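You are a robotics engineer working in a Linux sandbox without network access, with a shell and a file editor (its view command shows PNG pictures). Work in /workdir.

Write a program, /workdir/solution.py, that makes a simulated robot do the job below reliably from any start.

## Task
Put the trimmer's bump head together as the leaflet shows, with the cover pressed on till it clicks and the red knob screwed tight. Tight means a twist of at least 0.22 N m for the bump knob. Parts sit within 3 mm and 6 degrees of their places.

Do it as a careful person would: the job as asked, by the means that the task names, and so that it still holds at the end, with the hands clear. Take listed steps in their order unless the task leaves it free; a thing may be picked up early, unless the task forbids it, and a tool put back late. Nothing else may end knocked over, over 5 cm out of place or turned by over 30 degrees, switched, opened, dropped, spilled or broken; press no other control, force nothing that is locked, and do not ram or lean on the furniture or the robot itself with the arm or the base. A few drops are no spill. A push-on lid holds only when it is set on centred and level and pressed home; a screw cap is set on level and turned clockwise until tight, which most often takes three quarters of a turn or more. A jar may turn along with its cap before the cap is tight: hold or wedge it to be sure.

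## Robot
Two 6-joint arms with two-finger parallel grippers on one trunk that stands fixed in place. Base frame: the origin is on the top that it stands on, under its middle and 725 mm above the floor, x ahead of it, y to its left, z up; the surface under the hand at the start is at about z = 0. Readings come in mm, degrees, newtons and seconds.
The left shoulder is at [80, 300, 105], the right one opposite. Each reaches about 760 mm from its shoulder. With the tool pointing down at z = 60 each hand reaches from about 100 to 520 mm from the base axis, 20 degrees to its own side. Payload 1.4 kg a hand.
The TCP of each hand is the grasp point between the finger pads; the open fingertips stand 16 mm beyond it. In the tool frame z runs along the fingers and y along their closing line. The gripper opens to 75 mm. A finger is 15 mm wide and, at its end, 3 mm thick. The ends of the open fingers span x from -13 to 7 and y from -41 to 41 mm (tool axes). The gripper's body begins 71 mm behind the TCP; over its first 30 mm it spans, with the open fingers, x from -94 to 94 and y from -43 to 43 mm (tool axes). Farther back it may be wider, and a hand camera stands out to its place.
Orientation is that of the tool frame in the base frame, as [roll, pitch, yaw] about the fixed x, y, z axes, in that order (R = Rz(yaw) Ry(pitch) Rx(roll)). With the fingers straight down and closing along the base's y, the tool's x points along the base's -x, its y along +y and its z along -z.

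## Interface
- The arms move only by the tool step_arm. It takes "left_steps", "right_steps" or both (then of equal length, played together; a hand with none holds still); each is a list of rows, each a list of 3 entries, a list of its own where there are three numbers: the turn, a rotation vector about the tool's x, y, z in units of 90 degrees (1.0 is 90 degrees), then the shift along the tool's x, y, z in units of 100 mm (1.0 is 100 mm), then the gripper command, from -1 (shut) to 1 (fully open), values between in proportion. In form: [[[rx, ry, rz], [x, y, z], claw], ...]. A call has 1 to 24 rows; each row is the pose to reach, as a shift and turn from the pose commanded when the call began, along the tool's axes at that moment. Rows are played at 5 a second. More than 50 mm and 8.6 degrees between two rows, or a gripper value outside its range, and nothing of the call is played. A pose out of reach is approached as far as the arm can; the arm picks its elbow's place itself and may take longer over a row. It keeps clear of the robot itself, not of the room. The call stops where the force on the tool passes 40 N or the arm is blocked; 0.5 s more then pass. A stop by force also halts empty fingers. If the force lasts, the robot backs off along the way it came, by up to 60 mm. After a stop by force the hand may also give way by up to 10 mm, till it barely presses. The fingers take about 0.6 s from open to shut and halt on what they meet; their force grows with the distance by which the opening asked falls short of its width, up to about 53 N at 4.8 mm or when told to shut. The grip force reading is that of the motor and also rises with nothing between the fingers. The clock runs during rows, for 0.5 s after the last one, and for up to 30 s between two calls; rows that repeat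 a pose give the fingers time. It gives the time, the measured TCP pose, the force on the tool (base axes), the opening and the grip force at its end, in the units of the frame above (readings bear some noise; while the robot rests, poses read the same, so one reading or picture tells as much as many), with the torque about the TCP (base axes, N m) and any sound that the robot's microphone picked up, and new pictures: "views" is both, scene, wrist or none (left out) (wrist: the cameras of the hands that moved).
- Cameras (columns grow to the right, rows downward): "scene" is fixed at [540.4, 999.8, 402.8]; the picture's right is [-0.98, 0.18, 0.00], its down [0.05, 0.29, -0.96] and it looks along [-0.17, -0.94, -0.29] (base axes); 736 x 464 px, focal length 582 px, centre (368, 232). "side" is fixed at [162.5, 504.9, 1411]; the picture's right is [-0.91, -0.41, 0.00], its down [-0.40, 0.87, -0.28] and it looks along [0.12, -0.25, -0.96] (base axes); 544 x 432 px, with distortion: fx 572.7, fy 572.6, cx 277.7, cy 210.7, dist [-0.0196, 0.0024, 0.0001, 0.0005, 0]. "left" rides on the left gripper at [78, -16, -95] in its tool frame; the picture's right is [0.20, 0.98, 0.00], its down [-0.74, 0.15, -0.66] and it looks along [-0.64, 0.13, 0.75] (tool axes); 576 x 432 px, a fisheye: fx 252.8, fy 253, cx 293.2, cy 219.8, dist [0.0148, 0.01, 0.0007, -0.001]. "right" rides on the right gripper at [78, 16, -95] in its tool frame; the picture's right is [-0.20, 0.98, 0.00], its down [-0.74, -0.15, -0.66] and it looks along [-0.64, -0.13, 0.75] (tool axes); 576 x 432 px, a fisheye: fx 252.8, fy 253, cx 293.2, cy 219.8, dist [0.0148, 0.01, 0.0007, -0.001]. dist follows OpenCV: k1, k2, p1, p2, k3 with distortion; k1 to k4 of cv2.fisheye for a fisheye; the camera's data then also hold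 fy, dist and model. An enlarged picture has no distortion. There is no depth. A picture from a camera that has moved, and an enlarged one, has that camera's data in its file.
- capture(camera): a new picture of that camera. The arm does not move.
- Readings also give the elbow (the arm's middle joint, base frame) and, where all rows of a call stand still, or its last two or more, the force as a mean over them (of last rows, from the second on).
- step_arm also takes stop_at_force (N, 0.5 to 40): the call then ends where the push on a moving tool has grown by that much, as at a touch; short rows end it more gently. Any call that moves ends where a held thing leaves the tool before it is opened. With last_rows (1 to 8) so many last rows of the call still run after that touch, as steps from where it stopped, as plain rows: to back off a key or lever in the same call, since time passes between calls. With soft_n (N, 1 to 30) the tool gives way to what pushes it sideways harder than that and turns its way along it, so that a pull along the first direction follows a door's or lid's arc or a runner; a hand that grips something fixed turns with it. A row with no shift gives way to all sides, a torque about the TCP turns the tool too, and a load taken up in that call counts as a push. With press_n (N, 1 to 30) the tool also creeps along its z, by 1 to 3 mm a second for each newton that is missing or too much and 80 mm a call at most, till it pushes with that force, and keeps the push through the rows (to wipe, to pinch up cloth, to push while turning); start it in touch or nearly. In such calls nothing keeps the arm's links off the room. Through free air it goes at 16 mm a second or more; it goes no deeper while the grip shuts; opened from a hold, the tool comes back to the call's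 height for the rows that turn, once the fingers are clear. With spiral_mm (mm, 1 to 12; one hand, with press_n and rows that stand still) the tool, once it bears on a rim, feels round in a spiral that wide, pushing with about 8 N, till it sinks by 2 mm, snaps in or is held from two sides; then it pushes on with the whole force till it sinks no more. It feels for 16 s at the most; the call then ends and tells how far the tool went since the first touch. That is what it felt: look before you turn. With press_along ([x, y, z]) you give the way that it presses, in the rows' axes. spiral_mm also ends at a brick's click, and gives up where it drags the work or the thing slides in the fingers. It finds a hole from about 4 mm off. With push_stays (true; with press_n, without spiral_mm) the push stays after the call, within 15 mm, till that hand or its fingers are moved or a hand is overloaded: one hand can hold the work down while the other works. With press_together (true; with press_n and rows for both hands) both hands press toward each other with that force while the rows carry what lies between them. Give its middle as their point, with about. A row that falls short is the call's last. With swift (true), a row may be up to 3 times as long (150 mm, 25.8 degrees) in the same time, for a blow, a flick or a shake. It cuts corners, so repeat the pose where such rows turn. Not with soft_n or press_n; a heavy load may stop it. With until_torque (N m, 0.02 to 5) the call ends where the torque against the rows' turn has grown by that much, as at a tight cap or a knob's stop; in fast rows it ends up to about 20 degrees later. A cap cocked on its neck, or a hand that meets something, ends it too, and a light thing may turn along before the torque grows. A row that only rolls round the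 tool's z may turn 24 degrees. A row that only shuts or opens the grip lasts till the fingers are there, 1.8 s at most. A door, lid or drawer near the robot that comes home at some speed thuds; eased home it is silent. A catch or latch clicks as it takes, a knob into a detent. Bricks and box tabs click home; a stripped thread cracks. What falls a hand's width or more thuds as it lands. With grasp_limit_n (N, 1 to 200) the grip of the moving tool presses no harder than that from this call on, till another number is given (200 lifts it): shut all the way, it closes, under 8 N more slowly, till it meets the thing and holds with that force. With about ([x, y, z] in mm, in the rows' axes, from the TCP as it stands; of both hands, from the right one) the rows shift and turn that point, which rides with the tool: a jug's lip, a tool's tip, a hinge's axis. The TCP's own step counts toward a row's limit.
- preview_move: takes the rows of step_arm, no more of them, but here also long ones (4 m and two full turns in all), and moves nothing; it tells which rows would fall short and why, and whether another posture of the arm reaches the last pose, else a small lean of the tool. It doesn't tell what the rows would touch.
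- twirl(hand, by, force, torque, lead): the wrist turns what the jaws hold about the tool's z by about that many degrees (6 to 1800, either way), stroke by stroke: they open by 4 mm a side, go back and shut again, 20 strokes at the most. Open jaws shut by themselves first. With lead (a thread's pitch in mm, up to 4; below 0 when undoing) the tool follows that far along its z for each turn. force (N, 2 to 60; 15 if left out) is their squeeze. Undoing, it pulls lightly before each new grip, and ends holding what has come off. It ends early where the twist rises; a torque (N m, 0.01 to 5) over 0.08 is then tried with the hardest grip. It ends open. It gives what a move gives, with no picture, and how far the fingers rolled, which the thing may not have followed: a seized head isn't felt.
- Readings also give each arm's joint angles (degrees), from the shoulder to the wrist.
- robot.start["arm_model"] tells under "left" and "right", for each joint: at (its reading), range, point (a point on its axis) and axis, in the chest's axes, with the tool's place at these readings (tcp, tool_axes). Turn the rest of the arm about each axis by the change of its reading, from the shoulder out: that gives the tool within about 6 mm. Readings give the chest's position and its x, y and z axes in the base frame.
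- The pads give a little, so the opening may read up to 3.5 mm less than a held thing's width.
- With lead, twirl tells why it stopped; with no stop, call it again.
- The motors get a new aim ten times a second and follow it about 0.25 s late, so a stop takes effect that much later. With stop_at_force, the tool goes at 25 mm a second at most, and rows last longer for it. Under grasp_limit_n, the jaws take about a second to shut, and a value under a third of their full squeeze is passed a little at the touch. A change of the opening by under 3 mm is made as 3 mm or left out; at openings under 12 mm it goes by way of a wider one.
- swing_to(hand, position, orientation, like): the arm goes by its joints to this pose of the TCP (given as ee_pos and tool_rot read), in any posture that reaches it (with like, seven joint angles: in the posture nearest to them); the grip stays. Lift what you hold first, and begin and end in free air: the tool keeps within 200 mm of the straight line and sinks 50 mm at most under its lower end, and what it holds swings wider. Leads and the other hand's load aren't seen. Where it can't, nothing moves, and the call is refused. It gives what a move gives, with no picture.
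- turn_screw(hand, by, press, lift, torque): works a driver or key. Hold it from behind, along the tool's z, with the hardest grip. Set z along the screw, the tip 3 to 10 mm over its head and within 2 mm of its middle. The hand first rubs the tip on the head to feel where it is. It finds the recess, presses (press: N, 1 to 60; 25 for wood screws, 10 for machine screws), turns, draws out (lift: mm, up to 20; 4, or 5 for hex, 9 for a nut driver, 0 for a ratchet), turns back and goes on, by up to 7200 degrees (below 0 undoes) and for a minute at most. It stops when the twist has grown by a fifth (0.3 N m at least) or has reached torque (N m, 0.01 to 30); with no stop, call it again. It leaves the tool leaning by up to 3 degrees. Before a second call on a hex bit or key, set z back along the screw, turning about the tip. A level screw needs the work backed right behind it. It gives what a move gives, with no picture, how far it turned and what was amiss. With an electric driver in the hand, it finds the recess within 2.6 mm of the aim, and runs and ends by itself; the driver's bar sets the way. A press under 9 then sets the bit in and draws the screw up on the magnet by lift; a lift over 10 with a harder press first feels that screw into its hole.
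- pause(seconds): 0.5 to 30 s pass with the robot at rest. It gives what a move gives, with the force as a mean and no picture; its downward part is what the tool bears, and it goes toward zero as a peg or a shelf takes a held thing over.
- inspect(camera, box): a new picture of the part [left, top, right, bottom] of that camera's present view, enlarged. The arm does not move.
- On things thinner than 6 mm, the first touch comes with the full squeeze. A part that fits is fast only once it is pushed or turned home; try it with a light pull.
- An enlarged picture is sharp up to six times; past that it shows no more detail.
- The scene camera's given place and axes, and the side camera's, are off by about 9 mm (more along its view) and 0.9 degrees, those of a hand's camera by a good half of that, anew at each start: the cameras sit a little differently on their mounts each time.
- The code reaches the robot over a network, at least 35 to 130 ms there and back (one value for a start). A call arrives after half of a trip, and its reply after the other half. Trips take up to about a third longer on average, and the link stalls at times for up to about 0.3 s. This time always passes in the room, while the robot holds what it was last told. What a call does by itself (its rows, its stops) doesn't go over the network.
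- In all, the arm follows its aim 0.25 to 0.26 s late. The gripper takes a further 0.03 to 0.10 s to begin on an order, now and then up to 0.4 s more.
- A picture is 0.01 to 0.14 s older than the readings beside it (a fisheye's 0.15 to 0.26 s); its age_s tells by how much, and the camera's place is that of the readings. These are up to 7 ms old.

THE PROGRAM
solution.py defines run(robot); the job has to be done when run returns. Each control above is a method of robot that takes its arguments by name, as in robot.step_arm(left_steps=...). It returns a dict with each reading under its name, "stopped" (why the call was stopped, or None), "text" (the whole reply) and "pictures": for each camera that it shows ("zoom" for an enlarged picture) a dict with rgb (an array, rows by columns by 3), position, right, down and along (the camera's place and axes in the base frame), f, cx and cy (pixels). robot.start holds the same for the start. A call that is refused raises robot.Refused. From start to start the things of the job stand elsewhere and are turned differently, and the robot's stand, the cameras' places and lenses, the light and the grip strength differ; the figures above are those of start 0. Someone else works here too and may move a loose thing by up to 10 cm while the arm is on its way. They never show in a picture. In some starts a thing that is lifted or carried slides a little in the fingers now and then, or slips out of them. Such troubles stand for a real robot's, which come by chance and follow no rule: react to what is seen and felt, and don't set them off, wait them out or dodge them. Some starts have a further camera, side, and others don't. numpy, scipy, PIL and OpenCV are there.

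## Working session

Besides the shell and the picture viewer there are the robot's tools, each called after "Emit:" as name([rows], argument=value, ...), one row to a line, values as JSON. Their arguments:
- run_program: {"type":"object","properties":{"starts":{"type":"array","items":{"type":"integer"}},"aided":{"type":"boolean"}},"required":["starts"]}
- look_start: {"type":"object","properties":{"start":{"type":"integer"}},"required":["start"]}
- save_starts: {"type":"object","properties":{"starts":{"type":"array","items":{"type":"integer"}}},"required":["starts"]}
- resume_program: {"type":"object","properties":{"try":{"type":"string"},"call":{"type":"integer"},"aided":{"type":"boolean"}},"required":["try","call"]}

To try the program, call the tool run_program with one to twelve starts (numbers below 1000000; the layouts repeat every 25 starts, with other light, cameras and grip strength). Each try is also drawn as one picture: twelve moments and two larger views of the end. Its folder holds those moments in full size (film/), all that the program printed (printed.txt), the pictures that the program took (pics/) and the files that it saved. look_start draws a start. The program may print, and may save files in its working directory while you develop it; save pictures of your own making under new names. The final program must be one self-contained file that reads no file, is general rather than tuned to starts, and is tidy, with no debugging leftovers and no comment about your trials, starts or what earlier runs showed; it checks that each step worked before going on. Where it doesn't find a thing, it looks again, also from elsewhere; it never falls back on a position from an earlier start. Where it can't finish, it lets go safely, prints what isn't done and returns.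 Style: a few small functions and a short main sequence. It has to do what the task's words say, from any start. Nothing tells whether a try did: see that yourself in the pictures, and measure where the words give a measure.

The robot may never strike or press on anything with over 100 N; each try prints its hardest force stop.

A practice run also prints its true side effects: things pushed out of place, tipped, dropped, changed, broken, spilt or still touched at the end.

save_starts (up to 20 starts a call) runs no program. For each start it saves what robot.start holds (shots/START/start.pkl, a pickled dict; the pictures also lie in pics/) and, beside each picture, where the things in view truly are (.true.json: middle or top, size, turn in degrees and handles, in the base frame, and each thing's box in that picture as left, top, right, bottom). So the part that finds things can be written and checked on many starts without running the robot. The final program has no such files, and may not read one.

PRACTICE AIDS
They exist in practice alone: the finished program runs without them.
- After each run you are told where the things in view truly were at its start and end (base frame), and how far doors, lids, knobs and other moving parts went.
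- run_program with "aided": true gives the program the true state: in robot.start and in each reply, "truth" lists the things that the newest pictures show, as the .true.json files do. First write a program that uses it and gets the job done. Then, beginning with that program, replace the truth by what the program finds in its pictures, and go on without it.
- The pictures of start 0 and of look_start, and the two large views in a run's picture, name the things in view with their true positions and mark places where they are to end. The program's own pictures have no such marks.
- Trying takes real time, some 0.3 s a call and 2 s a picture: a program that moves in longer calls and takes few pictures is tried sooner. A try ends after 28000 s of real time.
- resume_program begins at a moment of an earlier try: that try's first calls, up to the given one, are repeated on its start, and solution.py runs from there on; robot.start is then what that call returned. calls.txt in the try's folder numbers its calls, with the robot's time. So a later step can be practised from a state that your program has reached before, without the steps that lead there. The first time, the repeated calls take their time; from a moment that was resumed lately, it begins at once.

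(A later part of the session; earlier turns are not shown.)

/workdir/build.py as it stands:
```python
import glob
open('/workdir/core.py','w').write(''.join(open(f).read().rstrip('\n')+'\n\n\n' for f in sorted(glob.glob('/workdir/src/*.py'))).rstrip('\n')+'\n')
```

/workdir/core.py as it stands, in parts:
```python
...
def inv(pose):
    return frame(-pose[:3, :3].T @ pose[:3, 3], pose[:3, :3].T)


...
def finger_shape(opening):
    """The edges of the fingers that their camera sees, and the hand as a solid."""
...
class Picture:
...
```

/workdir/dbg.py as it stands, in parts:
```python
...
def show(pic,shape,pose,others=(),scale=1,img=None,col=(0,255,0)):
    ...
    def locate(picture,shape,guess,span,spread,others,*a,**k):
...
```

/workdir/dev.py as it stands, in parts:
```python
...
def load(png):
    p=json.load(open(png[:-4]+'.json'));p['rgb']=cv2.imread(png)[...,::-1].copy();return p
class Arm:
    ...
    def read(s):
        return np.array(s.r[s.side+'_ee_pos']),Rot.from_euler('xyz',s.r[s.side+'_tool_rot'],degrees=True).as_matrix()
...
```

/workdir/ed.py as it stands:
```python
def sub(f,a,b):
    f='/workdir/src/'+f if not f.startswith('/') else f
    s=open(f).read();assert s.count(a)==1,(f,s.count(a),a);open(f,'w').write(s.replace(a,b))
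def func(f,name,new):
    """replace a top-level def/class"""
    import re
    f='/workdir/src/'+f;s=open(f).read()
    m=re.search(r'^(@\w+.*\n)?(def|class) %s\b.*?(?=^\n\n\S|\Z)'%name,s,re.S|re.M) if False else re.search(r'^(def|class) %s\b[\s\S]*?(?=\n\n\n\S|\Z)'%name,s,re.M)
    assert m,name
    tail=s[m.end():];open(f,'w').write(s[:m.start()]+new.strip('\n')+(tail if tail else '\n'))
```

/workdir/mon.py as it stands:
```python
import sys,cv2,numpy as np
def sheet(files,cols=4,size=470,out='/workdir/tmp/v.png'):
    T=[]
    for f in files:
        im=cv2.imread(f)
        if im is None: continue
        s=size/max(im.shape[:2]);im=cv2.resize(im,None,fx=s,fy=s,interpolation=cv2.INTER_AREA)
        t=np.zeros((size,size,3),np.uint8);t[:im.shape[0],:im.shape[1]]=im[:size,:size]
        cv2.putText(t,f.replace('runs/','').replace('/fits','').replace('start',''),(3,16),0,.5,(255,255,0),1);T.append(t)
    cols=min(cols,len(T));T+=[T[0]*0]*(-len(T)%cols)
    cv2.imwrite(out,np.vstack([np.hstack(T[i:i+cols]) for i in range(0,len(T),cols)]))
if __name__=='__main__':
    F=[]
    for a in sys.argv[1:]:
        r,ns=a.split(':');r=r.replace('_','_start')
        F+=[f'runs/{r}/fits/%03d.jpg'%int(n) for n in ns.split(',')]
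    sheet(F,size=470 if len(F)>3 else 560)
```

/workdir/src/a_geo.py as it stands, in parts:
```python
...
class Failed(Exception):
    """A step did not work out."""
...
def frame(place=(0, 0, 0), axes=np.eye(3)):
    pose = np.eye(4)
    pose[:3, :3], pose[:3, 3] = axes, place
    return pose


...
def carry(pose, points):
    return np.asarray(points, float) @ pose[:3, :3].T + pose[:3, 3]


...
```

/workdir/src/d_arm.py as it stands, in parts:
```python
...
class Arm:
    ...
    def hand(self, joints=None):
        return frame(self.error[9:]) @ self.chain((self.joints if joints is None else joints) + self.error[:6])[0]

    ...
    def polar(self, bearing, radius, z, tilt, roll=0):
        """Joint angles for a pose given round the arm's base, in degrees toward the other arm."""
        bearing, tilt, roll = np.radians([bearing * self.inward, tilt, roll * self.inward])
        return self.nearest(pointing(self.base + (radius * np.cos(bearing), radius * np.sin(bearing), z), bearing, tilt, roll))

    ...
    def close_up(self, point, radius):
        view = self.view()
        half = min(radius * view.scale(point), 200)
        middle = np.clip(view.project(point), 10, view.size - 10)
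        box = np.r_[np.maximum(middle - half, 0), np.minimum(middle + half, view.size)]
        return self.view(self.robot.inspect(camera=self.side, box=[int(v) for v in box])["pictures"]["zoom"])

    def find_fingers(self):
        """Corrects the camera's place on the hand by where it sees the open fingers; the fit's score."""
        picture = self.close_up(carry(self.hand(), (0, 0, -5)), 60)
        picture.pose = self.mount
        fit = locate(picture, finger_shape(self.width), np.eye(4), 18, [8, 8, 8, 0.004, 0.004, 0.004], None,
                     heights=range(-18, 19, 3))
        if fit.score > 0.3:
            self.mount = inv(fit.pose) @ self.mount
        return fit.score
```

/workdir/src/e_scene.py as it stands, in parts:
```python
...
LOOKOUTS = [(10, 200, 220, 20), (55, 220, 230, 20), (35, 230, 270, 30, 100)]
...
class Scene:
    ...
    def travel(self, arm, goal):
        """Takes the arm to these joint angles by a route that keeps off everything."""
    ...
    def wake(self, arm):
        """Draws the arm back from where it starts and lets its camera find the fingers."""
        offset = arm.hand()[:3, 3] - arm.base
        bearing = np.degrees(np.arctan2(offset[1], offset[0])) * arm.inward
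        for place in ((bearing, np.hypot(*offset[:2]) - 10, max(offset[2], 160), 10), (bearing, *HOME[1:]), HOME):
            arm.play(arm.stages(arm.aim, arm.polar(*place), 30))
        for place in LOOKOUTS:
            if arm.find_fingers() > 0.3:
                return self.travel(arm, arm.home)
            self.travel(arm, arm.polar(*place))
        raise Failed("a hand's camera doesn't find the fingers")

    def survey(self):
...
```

```bash
cd /workdir; cut -c1-175 runs/048_start36/dbg.txt | sed 's/  */ /g' | awk 'NR<=16 || f; /saved install0/{f=1}' | head -75
```

```text
[1] fit fingers 0.33/1.00 [-19.3 5.3 8.4] moved [-19.3 5.3 8.4] [-0. 0. -0.] even 0.32
[2] fit fingers 0.47/1.00 [ 2.7 3.1 -5.8] moved [ 2.7 3.1 -5.8] [-0.2 -0.2 0.1] even 0.44
[3] fit housing 0.55/1.00 [249.3 71. 11.9] moved [-0.9 0.6 0.8] [-0.2 -0.2 -0.1] even 0.56
[4] fit housing 0.54/1.00 [242.2 85.1 1.6] moved [-3.7 8.7 1.6] [-0.8 0.2 0.1] even 0.56
[5] fit housing 0.52/1.00 [257.6 80.2 4.8] moved [16.9 4.3 4.8] [-0.6 -1.2 0.4] even 0.55
[6] fit housing 0.50/1.00 [239.4 75.2 2.5] moved [-3.1 -1.1 2.5] [-0.2 0.4 0.1] even 0.51
[7] fit housing 0.57/1.00 [249.2 81.7 0. ] moved [5.5 4.5 0. ] [-0.3 0. -0.2] even 0.59
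[8] fit housing 0.54/1.00 [245.2 67.5 0.8] moved [-1. -8.8 0.8] [-0.1 -0.1 0.2] even 0.57
[9] fit housing 0.40/1.00 [254.3 65.5 -9.7] moved [ 9.7 -10.1 -9.7] [-1.6 1.6 -1.9] even 0.41
[10] fit housing 0.25/1.00 [246.2 77.3 -0.7] moved [-0.7 0.7 -0.7] [0.3 0.5 0.2] even 0.26
[11] fit housing 0.39/1.00 [245.6 76. 1.2] moved [-1.4 -0.6 1.2] [0. 0. 0.2] even 0.40
[12] fit housing 0.44/0.99 [247.1 78.6 1.1] moved [0.2 1.6 1.1] [0.5 0.4 0.1] even 0.46
[13] fit housing 0.37/0.98 [247.9 77.9 -0.2] moved [ 0.9 0.5 -0.2] [ 0.1 -0.2 -0.4] even 0.38
[14] fit leaflet 0.29/1.00 [551.8 128.5 -0.2] moved [ 2.9 1. -0.2] [-0.1 -0. -1.7] even 0.29
[15] fit cover 0.39/1.00 [ 340.4 -201.2 8. ] moved [-6.6 6.8 8. ] [-0.2 -0.3 -0.2] even 0.39
[16] fit spool 0.53/1.00 [135.9 -11.8 5.9] moved [-1.1 1.2 5.9] [ 0.1 -0. 26.1] even 0.52
[39] fit eyelet 0.57/1.00 [377.8 117.7 -3.6] moved [-6.3 20.9 -3.6] [ 0. 0.1 -1. ] even 0.62
[39] move eyelet left 18 6.0 True [246.6 117.4 66. ]
[40] fit eyelet 0.58/1.00 [377.3 118.4 -2.8] moved [-0.5 0.7 0.8] [-0.1 -0. -0.2] even 0.67
[41] fit eyelet 0.59/1.00 [376.6 118.2 -3.3] moved [-0.7 -0.2 -0.5] [-0.1 0. -0.1] even 0.67
[41] FAILED the fingers missed the eyelet
[41] saved clear 79 real 292
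[42] fit eyelet 0.06/0.62 [329.5 49.6 0.3] moved [ 6.5 -27.4 0.3] [ -0. -0. -94.9] even 0.07
[43] fit eyelet 0.23/0.44 [340.8 171.9 0.3] moved [-0.2 1.9 0.3] [ -0. -0. -26.3] even 0.20
[44] fit eyelet 0.35/1.00 [384.1 96.2 2.7] moved [13.1 -7.8 2.7] [ -0. 0.2 -82.3] even 0.35
[45] fit eyelet 0.57/1.00 [377.9 117.5 -3.1] moved [-6.2 21.3 -3.1] [ 0.1 0. -1.2] even 0.63
[45] move eyelet left 18 6.0 True [246.6 117.4 66. ]
[46] fit eyelet 0.58/1.00 [377.2 118.1 -3. ] moved [-0.7 0.6 0.1] [-0.1 -0. 0.1] even 0.66
[47] fit eyelet 0.60/1.00 [377. 118.6 -2.8] moved [-0.2 0.5 0.2] [-0.1 0. -0.2] even 0.68
[47] FAILED the fingers missed the eyelet
[47] saved clear 95 real 334
[48] fit eyelet 0.05/0.60 [329.4 50.9 0.1] moved [ 6.4 -26.1 0.1] [ 0. 0. -91.5] even 0.05
[49] fit eyelet 0.34/1.00 [384.3 96. 1.9] moved [13.3 -5. 1.9] [ 0. 0.3 -82.9] even 0.37
[50] fit eyelet 0.57/1.00 [378.4 117.1 -3. ] moved [-5.9 21. -3. ] [ 0. 0. -0.7] even 0.63
[50] move eyelet left 18 6.0 True [247.2 37.6 66. ]
[51] fit eyelet 0.57/1.00 [377.3 118.1 -3.1] moved [-1.1 1. -0. ] [-0.1 0. 0. ] even 0.66
[52] fit eyelet 0.61/1.00 [376.4 118.4 -2.7] moved [-0.9 0.3 0.4] [-0.1 0. -0. ] even 0.68
[52] FAILED the fingers missed the eyelet
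[52] saved clear 110 real 373
[53] fit eyelet 0.23/0.46 [347.3 175.8 -0.1] moved [ 0.3 -0.2 -0.1] [ 0. -0. 31.5] even 0.16
[54] fit eyelet 0.33/1.00 [384.8 96.3 2.1] moved [13.8 -7.7 2.1] [ 0. 0.3 -82.6] even 0.34
[55] fit eyelet 0.14/1.00 [200.2 -18.8 -0.2] moved [ 9.2 -8.8 -0.2] [ -0. -0. -89.4] even 0.13
[56] fit eyelet 0.16/1.00 [ 85.4 191.2 -0.1] moved [ 5.4 0.2 -0.1] [ 0.1 0.1 87.3] even 0.11
[57] fit eyelet 0.17/0.72 [484.9 -92.8 0. ] moved [14.9 -4.8 0. ] [-0. 0. 77.9] even 0.15
[58] fit eyelet 0.00/0.00 [485.2 152.6 0. ] moved [27.2 6.6 0. ] [ 0. 0. 30.] even 0.00
[59] fit eyelet 0.10/0.88 [ 32.4 192.6 -0.5] moved [-8.6 1.6 -0.5] [0. 0. 1.6] even 0.10
[60] fit eyelet 0.20/0.60 [337.2 165.2 0.3] moved [14.2 7.2 0.3] [-0.1 -0. 20.2] even 0.15
[61] fit eyelet 0.33/0.78 [428.5 42.4 2.8] moved [-5.5 4.4 2.8] [ -0.1 0.1 -81.7] even 0.36
[62] fit eyelet 0.34/0.33 [117.8 371.8 -0.1] moved [-1.2 18.8 -0.1] [-0. 0. 7.4] even 0.32
[63] fit eyelet 0.19/0.28 [ 360.3 -193.4 0.3] moved [-4.7 -9.4 0.3] [ 0. -0. 46.3] even 0.16
[64] fit eyelet 0.12/0.77 [ 308.9 -226.2 0.3] moved [ 15.9 -15.2 0.3] [ -0. 0. -55.9] even 0.06
[65] fit eyelet 0.20/1.00 [337.6 187.8 1.4] moved [-0.4 2.8 1.4] [ 0.1 0. -72.8] even 0.19
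[66] fit eyelet 0.40/1.00 [379.9 127. 1.2] moved [5.9 2. 1.2] [ -0. 0. -83.2] even 0.44
[67] fit eyelet 0.14/0.97 [ 71.9 179.3 0. ] moved [ 3.9 -2.7 0. ] [ 0. 0.1 -42.5] even 0.12
[68] fit eyelet 0.20/0.28 [195.4 25.2 0. ] moved [-13.6 32.2 0. ] [ 0. 0. -89.] even 0.20
[69] fit eyelet 0.37/1.00 [422.5 75.3 0.9] moved [3.5 1.3 0.9] [ -0. -0. -81.9] even 0.41
[70] fit eyelet 0.54/1.00 [421.8 64. -3.9] moved [ -0.6 -11.3 -3.9] [ 0. 0. -0.] even 0.60
[70] move eyelet left 18 6.0 True [247.2 37.6 66. ]
[71] fit eyelet 0.56/0.87 [419.6 62.8 -4.3] moved [-2.2 -1.2 -0.4] [-0.1 0. -0.5] even 0.60
[72] fit eyelet 0.58/0.87 [419. 63. -4.4] moved [-0.6 0.1 -0.1] [-0.1 -0. 0. ] even 0.63
[72] FAILED the fingers missed the eyelet
[72] saved clear 141 real 453
[73] fit eyelet 0.06/0.46 [327.6 51.7 -0.1] moved [ 4.6 -25.3 -0.1] [ 0. -0. -59.] even 0.07
[74] fit eyelet 0.33/1.00 [384.1 95.8 2.3] moved [13.1 -8.2 2.3] [ 0. 0.3 -82.2] even 0.34
[75] fit eyelet 0.26/0.55 [349.9 177.2 0.1] moved [2.9 1.2 0.1] [-0. 0. 30.4] even 0.21
[76] fit eyelet 0.17/0.78 [ 85.5 196.9 0.1] moved [5.5 5.9 0.1] [ -0.1 0.1 -89.9] even 0.10
[77] fit eyelet 0.11/1.00 [201.2 -18.9 -0.1] moved [10.2 -8.9 -0.1] [ -0. -0. -89.5] even 0.10
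[78] fit eyelet 0.22/0.33 [467.1 148.8 -0.1] moved [12.1 5.8 -0.1] [ 0. 0. -68.2] even 0.20
[79] fit eyelet 0.17/0.82 [484.2 -93.2 -0.1] moved [11.2 -5.2 -0.1] [-0.1 0.1 78.2] even 0.15
[80] fit eyelet 0.10/0.89 [ 32.5 192.1 0.1] moved [-8.5 4.1 0.1] [-0. -0. 1.5] even 0.10
[81] fit eyelet 0.26/0.50 [115.8 366.7 -0.2] moved [-3.2 10.7 -0.2] [-0. -0. 85.3] even 0.14
[82] fit eyelet 0.34/0.78 [427.9 42. 2.8] moved [-3.1 4. 2.8] [ -0.1 0. -81.8] even 0.36
[83] fit eyelet 0.08/0.41 [ 357.9 -193.7 -0.2] moved [-7.1 -9.7 -0.2] [ 0. -0. -28.2] even 0.06
[84] fit eyelet 0.10/0.82 [ 378. -162.2 -0.6] moved [25. -8.2 -0.6] [-0. 0. 49.5] even 0.08
[85] fit eyelet 0.27/0.21 [264.3 156.3 0. ] moved [-1.7 1.3 0. ] [ 0. 0. -88.5] even 0.19
```

```bash
cd /workdir; grep -H "fit fingers" runs/04[38]_*/dbg.txt runs/039_*/dbg.txt | sed 's/runs.//;s/.dbg.txt//;s/fit fingers//;s/moved.*//;s/  */ /g' | sort -k2 | paste - - - | head -24; python3 mon.py 048_36:1,2 048_38:1
```

```text
048_start36:[1] 0.33/1.00 [-19.3 5.3 8.4] 	048_start72:[1] 0.35/1.00 [ 11.9 -2.1 -16.3] 	048_start45:[2] 0.39/1.00 [ 3. -5.3 -2. ] 
039_start14:[1] 0.45/1.00 [ 2. 5.1 -4.3] 	048_start44:[1] 0.47/1.00 [ 0.3 3.1 -11.1] 	048_start36:[2] 0.47/1.00 [ 2.7 3.1 -5.8] 
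043_start47:[1] 0.47/1.00 [4.9 1.8 3.6] 	043_start30:[2] 0.50/1.00 [ 1.1 -1.2 3.5] 	039_start21:[2] 0.50/1.00 [ 3.1 1.3 -2. ] 
048_start42:[1] 0.50/1.00 [-2.1 7.6 1.1] 	048_start38:[2] 0.54/1.00 [-0.9 6. -9.6] 	039_start7:[2] 0.55/1.00 [ 2.4 -0.9 -0. ] 
039_start21:[1] 0.55/1.00 [-0.4 3.2 -6.3] 	043_start27:[2] 0.55/1.00 [-6.3 0.4 1.7] 	043_start26:[2] 0.56/1.00 [ 3. -3.7 -2.7] 
048_start38:[1] 0.57/1.00 [ 0.9 5.5 -2.6] 	048_start37:[2] 0.57/1.00 [-7.1 -0.2 1.7] 	048_start43:[2] 0.58/1.00 [ 0.8 -0.6 2.4] 
043_start27:[1] 0.58/1.00 [ 2.2 5.1 -10.1] 	043_start46:[2] 0.58/1.00 [-5.9 -0.6 2.6] 	039_start22:[1] 0.58/1.00 [8. 1.2 0.7] 
048_start40:[2] 0.59/1.00 [ 1.1 2.5 -6.9] 	043_start29:[1] 0.59/1.00 [-0.2 -2. -0.8] 	048_start44:[2] 0.59/1.00 [-0.5 -1.8 -2.4] 
043_start31:[2] 0.59/1.00 [-1.7 -6.1 -4. ] 	048_start52:[2] 0.59/1.00 [-3.1 -4.8 4.8] 	043_start35:[2] 0.59/1.00 [-3.8 -4.5 3. ] 
043_start46:[1] 0.60/1.00 [ 0.7 -1.4 -0.3] 	043_start25:[2] 0.60/1.00 [ 6.2 -0.1 -7.1] 	043_start34:[2] 0.60/1.00 [-6.9 -4.6 10.1] 
048_start39:[1] 0.61/1.00 [ 2.2 1.4 -7. ] 	043_start31:[1] 0.61/1.00 [6. 5.8 4.5] 	043_start34:[1] 0.62/1.00 [ 0.8 -2.5 5.2] 
039_start5:[2] 0.62/1.00 [ 3.3 5.5 -6.4] 	048_start40:[1] 0.62/1.00 [ 7.4 1.7 -9.8] 	048_start43:[1] 0.62/1.00 [-5.3 -1.3 0.8] 
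039_start7:[1] 0.62/1.00 [-7.7 1.6 2. ] 	048_start52:[1] 0.62/1.00 [5.5 6.2 3.5] 	043_start33:[1] 0.63/1.00 [ 2.2 -4.5 -5.3] 
048_start48:[2] 0.63/1.00 [ 6.2 -3.3 -5.4] 	043_start29:[2] 0.63/1.00 [ 8.1 4.8 -1.4] 	043_start30:[1] 0.63/1.00 [ 9.4 -1.8 -3. ] 
048_start48:[1] 0.63/1.00 [-4.1 -0.9 1. ] 	048_start42:[2] 0.64/1.00 [ 2.6 -2.2 -4.6] 	048_start45:[1] 0.64/1.00 [-0.6 -0.1 -2.1] 
039_start5:[1] 0.64/1.00 [-1.1 5.5 -6.4] 	043_start28:[2] 0.64/1.00 [-6.7 -0.7 -0.7] 	039_start14:[2] 0.66/1.00 [ 1. -2.3 -4.7] 
048_start37:[1] 0.66/1.00 [ 2.1 -0.6 2.2] 	043_start33:[2] 0.66/1.00 [-2. -0.6 6.2] 	039_start22:[2] 0.66/1.00 [-3. -4. -0.9] 
039_start16:[2] 0.66/1.00 [-3.8 -1.4 4.6] 	043_start25:[1] 0.66/1.00 [-4.2 -0.1 -1.6] 	048_start39:[2] 0.67/1.00 [-0.5 -1.1 -8. ] 
043_start28:[1] 0.68/1.00 [ 1.9 -0.3 7.5] 	039_start16:[1] 0.68/1.00 [-1.2 -4. -1.2] 	043_start47:[2] 0.69/1.00 [-0.2 -4.6 -1.6] 
043_start26:[1] 0.69/1.00 [-5.9 1.5 4.5] 	043_start35:[1] 0.70/1.00 [ 7.5 -3.9 -12.8] 	048_start72:[2] 0.71/1.00 [ 4.4 0.1 -1.9] 
```

View /workdir/tmp/v.png

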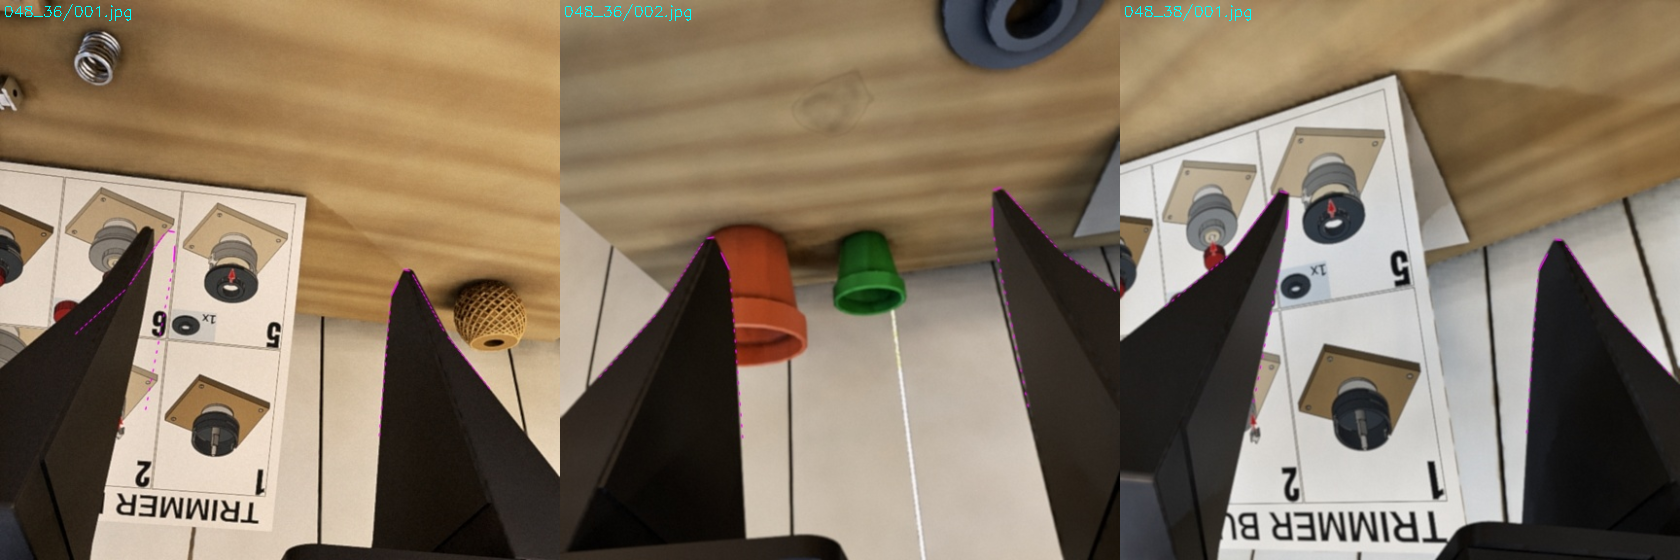

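```bash
cd /workdir; ls runs/048_start36/pics | head -14 | tr '\n' ' '; cat > t33.py <<'E'
import glob,json,pickle,sys,numpy as np,cv2
from core import *
import dbg
np.set_printoptions(precision=1,suppress=True)
out=[]
for d in sorted(glob.glob('runs/04[38]_*')):
    st=pickle.load(open(sorted(glob.glob(d+'/*.pkl'))[0],'rb'))
    Z=sorted(glob.glob(d+'/pics/*zoom*.json'))[:2]
    for a,z in zip(st['arms'],Z):
        data=json.load(open(z));data['rgb']=cv2.imread(z[:-5]+'.png')[...,::-1]
        mount=inv(a['tool'])@Picture(a['lens']).pose
        pic=Picture(data,np.eye(4))
        f=locate(pic,finger_shape(75),inv(mount),20,[8,8,8,.004,.004,.004],None,heights=np.arange(-20,21,2.5))
        g=locate(pic,finger_shape(75),f.pose,5,[8,8,8,.004,.004,.004],None,heights=(-4,-2,0,2,4))
        print(d[5:],a['side'][0],'%.2f %.2f'%(f.score,g.score),(mount@f.pose)[:3,3],'old',(mount@inv(a['mount']))[:3,3],'2nd',(mount@g.pose)[:3,3]-(mount@f.pose)[:3,3])
        if f.score<.53: fn='tmp/f%d.png'%len(out);cv2.imwrite(fn,dbg.show(pic,finger_shape(75),f.pose,None,col=(255,0,255)));out.append(fn)
import mon;mon.sheet(out[:8])
E
python3 t33.py | sed 's/  */ /g' | sort -k3 | head -24
```

```text
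000_left.json 000_left.png 000_right.json 000_right.png 000_scene.json 000_scene.png 000_side.json 000_side.png 004_zoom.json 004_zoom.png 010_zoom.json 010_zoom.png 014_left.json 014_left.png 048_start72 l 0.34 0.38 [ 11.7 -2.1 -16.4] old [ 11.7 -2.2 -16.3] 2nd [-0. -0.1 0.2]
048_start45 r 0.38 0.39 [ 3.3 -5.3 -1.9] old [ 3.3 -5.3 -1.9] 2nd [-0.3 0. 1.4]
048_start44 l 0.47 0.47 [ 0.1 3.1 -11.1] old [ 0.2 3. -11.2] 2nd [ 0. -0. -0.]
048_start36 r 0.47 0.51 [ 2.9 3.1 -6.1] old [ 2.9 3.1 -6.1] 2nd [-0.1 0. -0. ]
043_start47 l 0.47 0.61 [5.1 1.8 3.5] old [5.1 1.8 3.7] 2nd [0.1 0. 0.2]
043_start30 r 0.50 0.51 [ 1.1 -1. 3.5] old [ 1.1 -1. 3.6] 2nd [-0. 0. 0.1]
048_start42 l 0.50 0.52 [-2.2 7.7 1.5] old [-2.2 7.7 1.5] 2nd [ 0. -0. 0.1]
048_start38 r 0.54 0.58 [-0.7 6.2 -9.7] old [-0.7 6.2 -9.7] 2nd [-0. 0. 0.]
048_start38 l 0.56 0.56 [ 0.9 5.6 -2.6] old [ 0.9 5.6 -2.7] 2nd [-0. -0. 0.]
043_start27 r 0.56 0.57 [-6.4 0.5 1.6] old [-6.4 0.5 1.6] 2nd [-0. -0. 0.]
043_start26 r 0.56 0.58 [ 3. -3.7 -2.4] old [ 3.1 -3.7 -2.6] 2nd [-0. 0. 0.]
048_start37 r 0.57 0.57 [-6.9 -0.1 1.7] old [-7. -0.1 1.9] 2nd [-0. -0. 0.]
043_start46 r 0.57 0.58 [-5.8 -0.4 2.6] old [-5.9 -0.4 2.7] 2nd [ 0. 0.1 -0.1]
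043_start27 l 0.57 0.59 [ 2.2 5.2 -10.2] old [ 2.2 5.2 -10.2] 2nd [-0. -0. 0.1]
048_start43 r 0.57 0.60 [ 0.9 -0.6 2.6] old [ 0.9 -0.5 2.6] 2nd [0. 0. 0.]
048_start44 r 0.58 0.60 [-0.8 -1.8 -2.2] old [-0.7 -1.8 -2.4] 2nd [ 0. -0. 0.]
048_start40 r 0.58 0.61 [ 1.1 2.3 -6.7] old [ 1.3 2.3 -6.9] 2nd [-0. 0. -0.]
043_start35 r 0.58 0.62 [-3.7 -4.7 2.8] old [-3.7 -4.7 2.8] 2nd [-0.1 0.1 0.2]
043_start25 r 0.59 0.60 [ 6.3 0.1 -7. ] old [ 6.3 0.1 -7. ] 2nd [-0. -0. 0.1]
043_start31 r 0.59 0.61 [-1.7 -6.1 -3.9] old [-1.7 -6.1 -3.9] 2nd [-0. 0. 0.]
043_start46 l 0.59 0.64 [ 0.7 -1. -0.2] old [ 0.6 -1. -0.1] 2nd [0. 0. 0.]
048_start52 r 0.60 0.60 [-3.4 -4.6 4.8] old [-3.3 -4.6 4.7] 2nd [-0. 0. 0.]
043_start34 r 0.60 0.61 [-7.2 -4.6 10.1] old [-7.2 -4.6 10.1] 2nd [-0. -0. 0.]
048_start52 l 0.60 0.62 [5.4 6. 3.7] old [5.5 6. 3.5] 2nd [-0. -0. -0.]
```

```bash
cd /workdir; python3 t33.py | sed 's/  */ /g' | grep "start36"
```

```text
048_start36 l 0.62 0.62 [-11.5 0.8 -1.8] old [-19.1 5.5 8.1] 2nd [ 0. -0. 0.]
048_start36 r 0.47 0.51 [ 2.9 3.1 -6.1] old [ 2.9 3.1 -6.1] 2nd [-0.1 0. -0. ]
```

View /workdir/tmp/v.png

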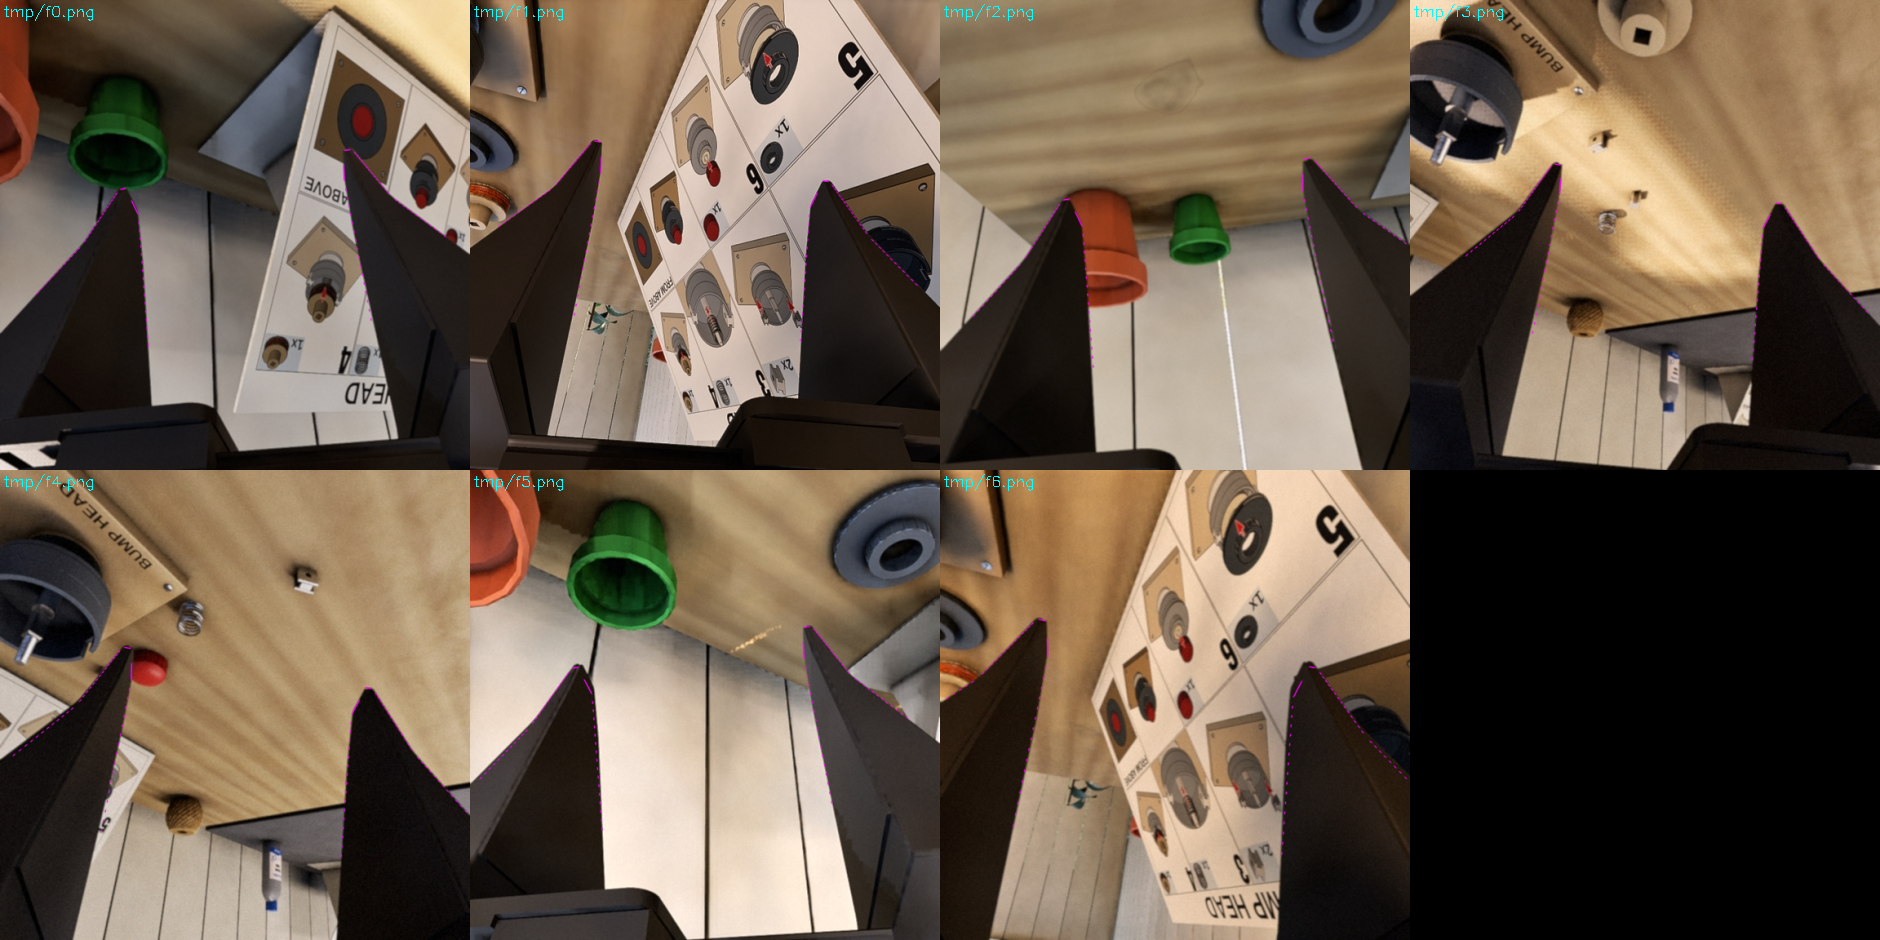

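```bash
cd /workdir; python3 - <<'E'
s=open('t33.py').read()
s=s.replace("20,[8,8,8,.004,.004,.004],None,heights=np.arange(-20,21,2.5))","20,[8,8,8,.004,.004,.02],None,(-.02,0,.02),np.arange(-20,21,2.5))")
s=s.replace("5,[8,8,8,.004,.004,.004]","5,[8,8,8,.01,.01,.02]").replace("'old',","np.degrees(gap(inv(mount),f.pose)[3:]),np.degrees(gap(inv(mount),g.pose)[3:]),'old',")
open('t33.py','w').write(s)
E
python3 t33.py | sed 's/  */ /g' | sort -k3 | awk 'NR<=12 || NR%6==0'
```

```text
048_start44 l 0.47 0.61 [ 0.2 3.1 -10.6] [-0.2 0. 0.3] [-0.7 0.1 0.4] old [ 0.2 3. -11.2] 2nd [-0.1 -0. 0.1]
043_start30 r 0.51 0.53 [ 1. -0.9 3.7] [ 0. -0. 0.3] [ 0.2 -0.3 0.4] old [ 1.1 -1. 3.6] 2nd [-0. 0.1 0.1]
048_start36 r 0.51 0.60 [ 2.8 3.2 -6.2] [-0.1 -0. 0.5] [-0.6 -0.2 0.4] old [ 2.9 3.1 -6.1] 2nd [-0.1 0.1 0.1]
048_start42 l 0.52 0.61 [-2. 7.7 1.6] [-0.2 0.1 0.5] [-0.6 0.3 0.4] old [-2.2 7.7 1.5] 2nd [-0.2 -0. 0.1]
048_start72 l 0.54 0.56 [ 11.3 -2.6 -13.9] [-0.1 -0. -1.4] [-0.2 -0.3 -1.4] old [ 11.7 -2.2 -16.3] 2nd [ 0. 0.1 -0. ]
048_start38 r 0.54 0.68 [-0.7 6.2 -9.7] [-0.2 0. 0.1] [-0.7 -0.1 0.1] old [-0.7 6.2 -9.7] 2nd [-0.1 0.1 0. ]
048_start38 l 0.56 0.57 [ 0.9 5.6 -2.6] [-0.1 0. -0.1] [-0.2 0.1 -0.1] old [ 0.9 5.6 -2.7] 2nd [-0.1 -0. 0. ]
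043_start26 r 0.56 0.60 [ 3. -3.7 -2.4] [-0.2 -0.1 -0. ] [-0.4 -0.2 0.1] old [ 3.1 -3.7 -2.6] 2nd [-0.1 0. 0. ]
048_start37 r 0.57 0.57 [-6.9 -0.1 1.7] [-0. -0. -0.] [-0. -0. -0.] old [-7. -0.1 1.9] 2nd [-0. -0. 0.]
048_start43 r 0.57 0.62 [ 0.9 -0.4 2.5] [ 0.1 -0. 0.4] [ 0.4 -0.2 0.4] old [ 0.9 -0.5 2.6] 2nd [-0.1 0. 0.3]
043_start27 r 0.58 0.57 [-6.4 0.5 1.7] [-0.1 -0. 0.2] [-0.1 -0.1 0.2] old [-6.4 0.5 1.6] 2nd [-0. 0. 0.]
048_start44 r 0.58 0.63 [-0.8 -1.8 -2.2] [ 0.1 -0. -0.1] [ 0.4 -0.2 -0.1] old [-0.7 -1.8 -2.4] 2nd [0. 0. 0.]
048_start52 r 0.60 0.60 [-3.4 -4.6 4.8] [-0. -0. 0.1] [ 0. -0.2 0.1] old [-3.3 -4.6 4.7] 2nd [-0. 0. 0.]
048_start43 l 0.62 0.63 [-5.1 -1.3 0.9] [-0. -0. 0.2] [-0.1 -0.2 0.2] old [-5.1 -1.3 0.9] 2nd [ 0. 0. -0.1]
048_start40 l 0.63 0.65 [ 7.5 1.5 -9.5] [0.1 0. 0.4] [0.2 0.1 0.5] old [ 7.5 1.4 -9.7] 2nd [ 0. -0. 0.]
048_start42 r 0.65 0.67 [ 2.8 -2.3 -4.7] [-0. -0.1 -0.3] [ 0. -0.3 -0.3] old [ 2.8 -2.3 -4.7] 2nd [-0.1 0.1 0.1]
048_start37 l 0.67 0.68 [ 2.2 -0.5 2. ] [-0.1 0. -0.3] [-0.1 0.1 -0.4] old [ 2.1 -0.4 2.1] 2nd [-0. -0. -0.]
048_start72 r 0.71 0.72 [ 4.3 0.3 -1.8] [-0. -0. 0.3] [-0.1 -0.2 0.3] old [ 4.3 0.2 -1.9] 2nd [-0. 0. 0.]
```

```bash
cd /workdir; python3 - <<'E'
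from ed import *
s=open('src/d_arm.py').read()
s=s[:s.index("    def find_fingers(self):")]+'''    def find_fingers(self):
        """Fits the open fingers to a close-up, in the camera's frame."""
        picture = self.close_up(carry(self.hand(), (0, 0, -5)), 60)
        picture.pose = np.eye(4)
        return locate(picture, finger_shape(self.width), inv(self.mount), 20, [8, 8, 8, 0.008, 0.008, 0.02], None,
                      (-0.02, 0, 0.02), np.arange(-20, 21, 2.5))
'''
open('src/d_arm.py','w').write(s)
sub('e_scene.py','''        for place in LOOKOUTS:
            if arm.find_fingers() > 0.3:
                return self.travel(arm, arm.home)
            self.travel(arm, arm.polar(*place))
        raise Failed("a hand's camera doesn't find the fingers")
''','''        fingers = arm.find_fingers()
        for place in LOOKOUTS:
            if fingers.score < 0.48:
                self.travel(arm, arm.polar(*place))
                fingers = max(fingers, arm.find_fingers(), key=lambda fit: fit.score)
        if fingers.score < 0.3:
            raise Failed("a hand's camera doesn't find the fingers")
        arm.mount = inv(fingers.pose)
        self.travel(arm, arm.home)
''')
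sub('e_scene.py',"and lets its camera find the fingers.","and finds its camera's place on the hand by where that sees the fingers.")
E
python3 build.py; grep -B12 -A6 "FAILED" runs/048_start38/dbg.txt | cut -c1-170 | sed 's/  */ /g'; echo; grep -E "FAILED|move |stopped" runs/048_start36/dbg.txt | cut -c1-260 | sed 's/  */ /g' | tail -32; grep -E "leaflet|move |FAILED|stopped" runs/048_start52/dbg.txt | cut -c1-150
```

```text
[73] fit housing 0.54/0.32 [335.1 -48.7 -0.7] moved [-0.4 0.9 -0.7] [ 0. -0.2 0. ] even 0.55
[73] slide [-0.2 -0.4 54.8] [-1.6 1. 0. ] lag [ 1.4 1. -5.6] True
[74] fit housing 0.53/0.52 [335. -49.3 -0.3] moved [-0.4 0.2 -0.3] [ 0.1 -0.2 0.1] even 0.55
[74] seated spool 0.52 [-0.2 0.2 0.9] [-0.6 -0.2 -0.1] 51 52 52 11 12 11 13 12 12 15 16 16 17 5 6 5 5 5 3 4 4 4 4 2 3 3 4 3 3 3 3 4 4
[74] saved install4 185 real 652
[75] fit cover 0.43/1.00 [ 526. -277.3 0.1] moved [-2.3 1.9 0.1] [-0.4 -0.3 -0. ] even 0.44
[75] move cover right 50 6.0 True [335.4 -49.6 78. ]
[76] fit cover 0.38/0.96 [ 526. -277.1 0.5] moved [0. 0.2 0.5] [-0.3 -0.3 -0. ] even 0.39
[77] fit cover 0.37/0.95 [ 525.9 -276.1 0.2] moved [-0.2 0.9 -0.3] [-0.3 -0.4 0. ] even 0.39
[78] fit cover 0.35/0.93 [ 526.6 -276.8 25.1] moved [-0.6 -0. 0.2] [-0.6 -0.3 -0. ] even 0.35
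[78] held across 0.3 deeper -0.6
[78] saved hover 195 real 672
[78] FAILED the cover has slipped out
[78] saved clear 199 real 677
[79] fit cover 0.41/1.00 [ 537.4 -276.8 0.2] moved [-1.6 0.2 0.2] [-0.5 0.3 0. ] even 0.41
[80] fit cover 0.45/0.99 [ 539.6 -279.1 0.6] moved [ 2.2 -2.3 0.6] [-0.1 -0.3 0. ] even 0.46
[80] move cover right 50 6.0 True [335.4 -49.6 78. ]
[81] fit cover 0.38/0.97 [ 539.6 -279.4 0.2] moved [-0. -0.3 -0.4] [-0. -0.2 0. ] even 0.40
[82] fit cover 0.40/0.95 [ 539.5 -279.4 0.1] moved [-0.1 0. -0.1] [ 0. -0.3 -0. ] even 0.41

[119] move eyelet left 18 6.0 True [247.2 37.6 66. ]
[121] FAILED the fingers missed the eyelet
[125] move eyelet left 18 6.0 True [247.2 37.6 66. ]
[127] FAILED the fingers missed the eyelet
[143] move eyelet left 12 6.0 True [247.2 37.6 66. ]
[153] move spring left 22 6.0 True [246.9 77.5 50. ]
[155] FAILED the fingers missed the spring
[157] move spring left 22 6.0 True [246.9 77.5 50. ]
[159] FAILED the fingers missed the spring
[161] move spring left 22 12.0 True [246.9 77.5 50. ]
[171] FAILED the housing isn't seen
[172] move spring left 22 12.0 True [246.9 77.5 50. ]
[174] FAILED the fingers missed the spring
[176] move spring left 22 0.0 True [246.9 77.5 50. ]
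[187] FAILED the housing isn't seen
[188] move spring left 22 0.0 True [246.9 77.5 50. ]
[201] FAILED the housing isn't seen
[202] move spring left 22 18.0 True [246.9 77.5 50. ]
[217] FAILED the spool isn't where it was
[219] move spool left 29 6.0 True [246.9 77.5 54.3]
[233] move cover right 50 18.0 True [246.9 77.5 78. ]
[246] move knob left 41 6.0 True [246.9 77.5 108. ]
[254] FAILED the knob has slipped out
[256] move knob left 41 6.0 True [246.9 77.5 108. ]
[261] play left {} stopped in row 4 (left hand): the force on the tool passed its limit at 40 N (the readings are from after the stop); the commanded pose is now the measured one [] at [248.2 79.6 129.3] F [1.4, -1.9, 0.9] [-0.04, 0.0, -0.04] w 40.2 t 917.1
[263] FAILED the knob has slipped out
[265] move knob left 41 12.0 True [246.9 77.5 108. ]
[270] FAILED the knob has slipped out
[272] move knob left 41 12.0 True [246.9 77.5 108. ]
[277] FAILED the knob has slipped out
[279] move knob left 41 0.0 True [246.9 77.5 108. ]
[294] play left {'until_torque': 0.3} stopped in row 10 (left hand): the torque grew by the amount asked; the commanded pose is now the measured one [] at [255.4 78.4 121.8] F [-1.1, 1.7, -0.6] [0.06, -0.05, -0.15] w 40.0 t 1190.5
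[13] fit leaflet 0.26/1.00 [548.5 248.9  -1.4] moved [ 6.  -8.6 -1.4] [ 0.1  0.  -0.5] even 0.26
[21] move eyelet left 18 6.0 True [254.4 317.4  66. ]
[32] move eyelet left 18 6.0 True [254.5 237.6  66. ]
[33] FAILED the eyelet isn't where it was
[37] move eyelet left 18 6.0 True [254.5 237.6  66. ]
[47] move spring left 22 6.0 True [254.5 277.5  50. ]
[65] move spool left 29 6.0 True [254.5 277.5  54.3]
[79] move cover left 50 6.0 True [254.5 277.5  78. ]
[91] move knob left 41 6.0 True [254.5 277.5 108. ]
[99] play left {'until_torque': 0.3} stopped in row 10 (left hand): the torque grew by the amount asked; the commanded pose is now the measured one []
```

```bash
cd /workdir; ls runs/048_start38/pics | grep -E "^2[01].*png" | tr '\n' ' '; python3 - <<'E'
import mon,glob
F=[f for f in sorted(glob.glob('runs/048_start38/pics/2[0-3]*_scene.png'))][:1]
F+=['runs/048_start38/fits/078.jpg','runs/048_start38/fits/079.jpg']
F+=sorted(glob.glob('runs/048_start52/film/*.png'))[:3]
mon.sheet(F,cols=3,size=620)
E
grep -A12 "^\[246\] move" runs/048_start36/dbg.txt | cut -c1-150 | sed 's/  */ /g';  grep -E "^\[25[0-4]\]" runs/048_start36/dbg.txt | cut -c1-150 | sed 's/  */ /g' | tail -8; sed -n '193,202p' runs/048_start38/calls.txt
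```

```text
201_zoom.png 203_zoom.png 205_zoom.png 207_zoom.png 209_zoom.png 211_zoom.png 216_zoom.png 218_zoom.png [246] move knob left 41 6.0 True [246.9 77.5 108. ]
[247] fit knob 0.43/1.00 [ 66. 147.9 3.2] moved [-1.6 1. 1.1] [-0.2 -0. -0. ] even 0.39
[248] fit knob 0.47/1.00 [ 65.5 148.7 2.5] moved [-0.5 0.7 -0.7] [-0.2 0. 0. ] even 0.41
[249] fit knob 0.44/0.84 [ 63.7 146.5 23.1] moved [-2.5 -3.9 -0.2] [-0.1 -0.1 -0. ] even 0.43
[249] held across 4.6 deeper 0.0
[249] saved hover 569 real 1499
[250] fit knob 0.37/0.83 [244.6 78.6 136.2] moved [-0.1 0. 0.5] [-0.3 -0.5 0. ] even 0.37
[250] held across 0.2 deeper -0.5
[250] fit closed 0.34/0.87 [244.5 76.5 -2.1] moved [-2.4 -1.1 -2.1] [-0.3 -0.4 -0. ] even 0.34
[251] fit knob 0.38/0.83 [244.9 77.2 122.9] moved [-0.4 0.2 0.7] [-0.3 -0.2 -0. ] even 0.39
[251] held across 0.1 deeper -0.9
[251] fit closed 0.31/0.79 [243.9 76.4 -2.5] moved [-3.1 -1.1 -2.5] [-0.3 -0.2 -0.1] even 0.31
[252] fit knob 0.40/0.83 [243.9 77. 120.5] moved [-0.4 0.3 0.5] [-0. 0. -0.] even 0.40
[254] slide [ -0.4 -0.6 108. ] [ 0.3 0.6 -0. ] lag [-0.3 -0.7 -6.6] True
[254] swing [-94.5 94.5]
[254] play left {'until_torque': 0.3} None [] at [257.3 77.7 130.2] F [5.2, -0.7, 3.6] [-0.04, 0.0, 0.01] w 39.9 t 863.1
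[254] stroke 95 True [-10.4 -4.3 -5.8] [-0.04, 0.0, 0.01] 39.9
[254] play left {'until_torque': 0.3} None [] at [257.5 77.5 128. ] F [3.9, -0.1, 2.4] [0.2, 0.26, 0.06] w 39.9 t 883.5
[254] stroke 284 True [-10.5 -4.2 -4. ] [0.2, 0.26, 0.06] 39.9
[254] FAILED the knob has slipped out
[254] saved clear 596 real 1585
193 320.3 s step_arm
194 322.0 s step_arm
195 322.1 s inspect
196 323.8 s step_arm
197 323.9 s capture
198 324.1 s capture
199 324.2 s capture
200 325.6 s step_arm
201 327.1 s step_arm
202 331.5 s step_arm
```

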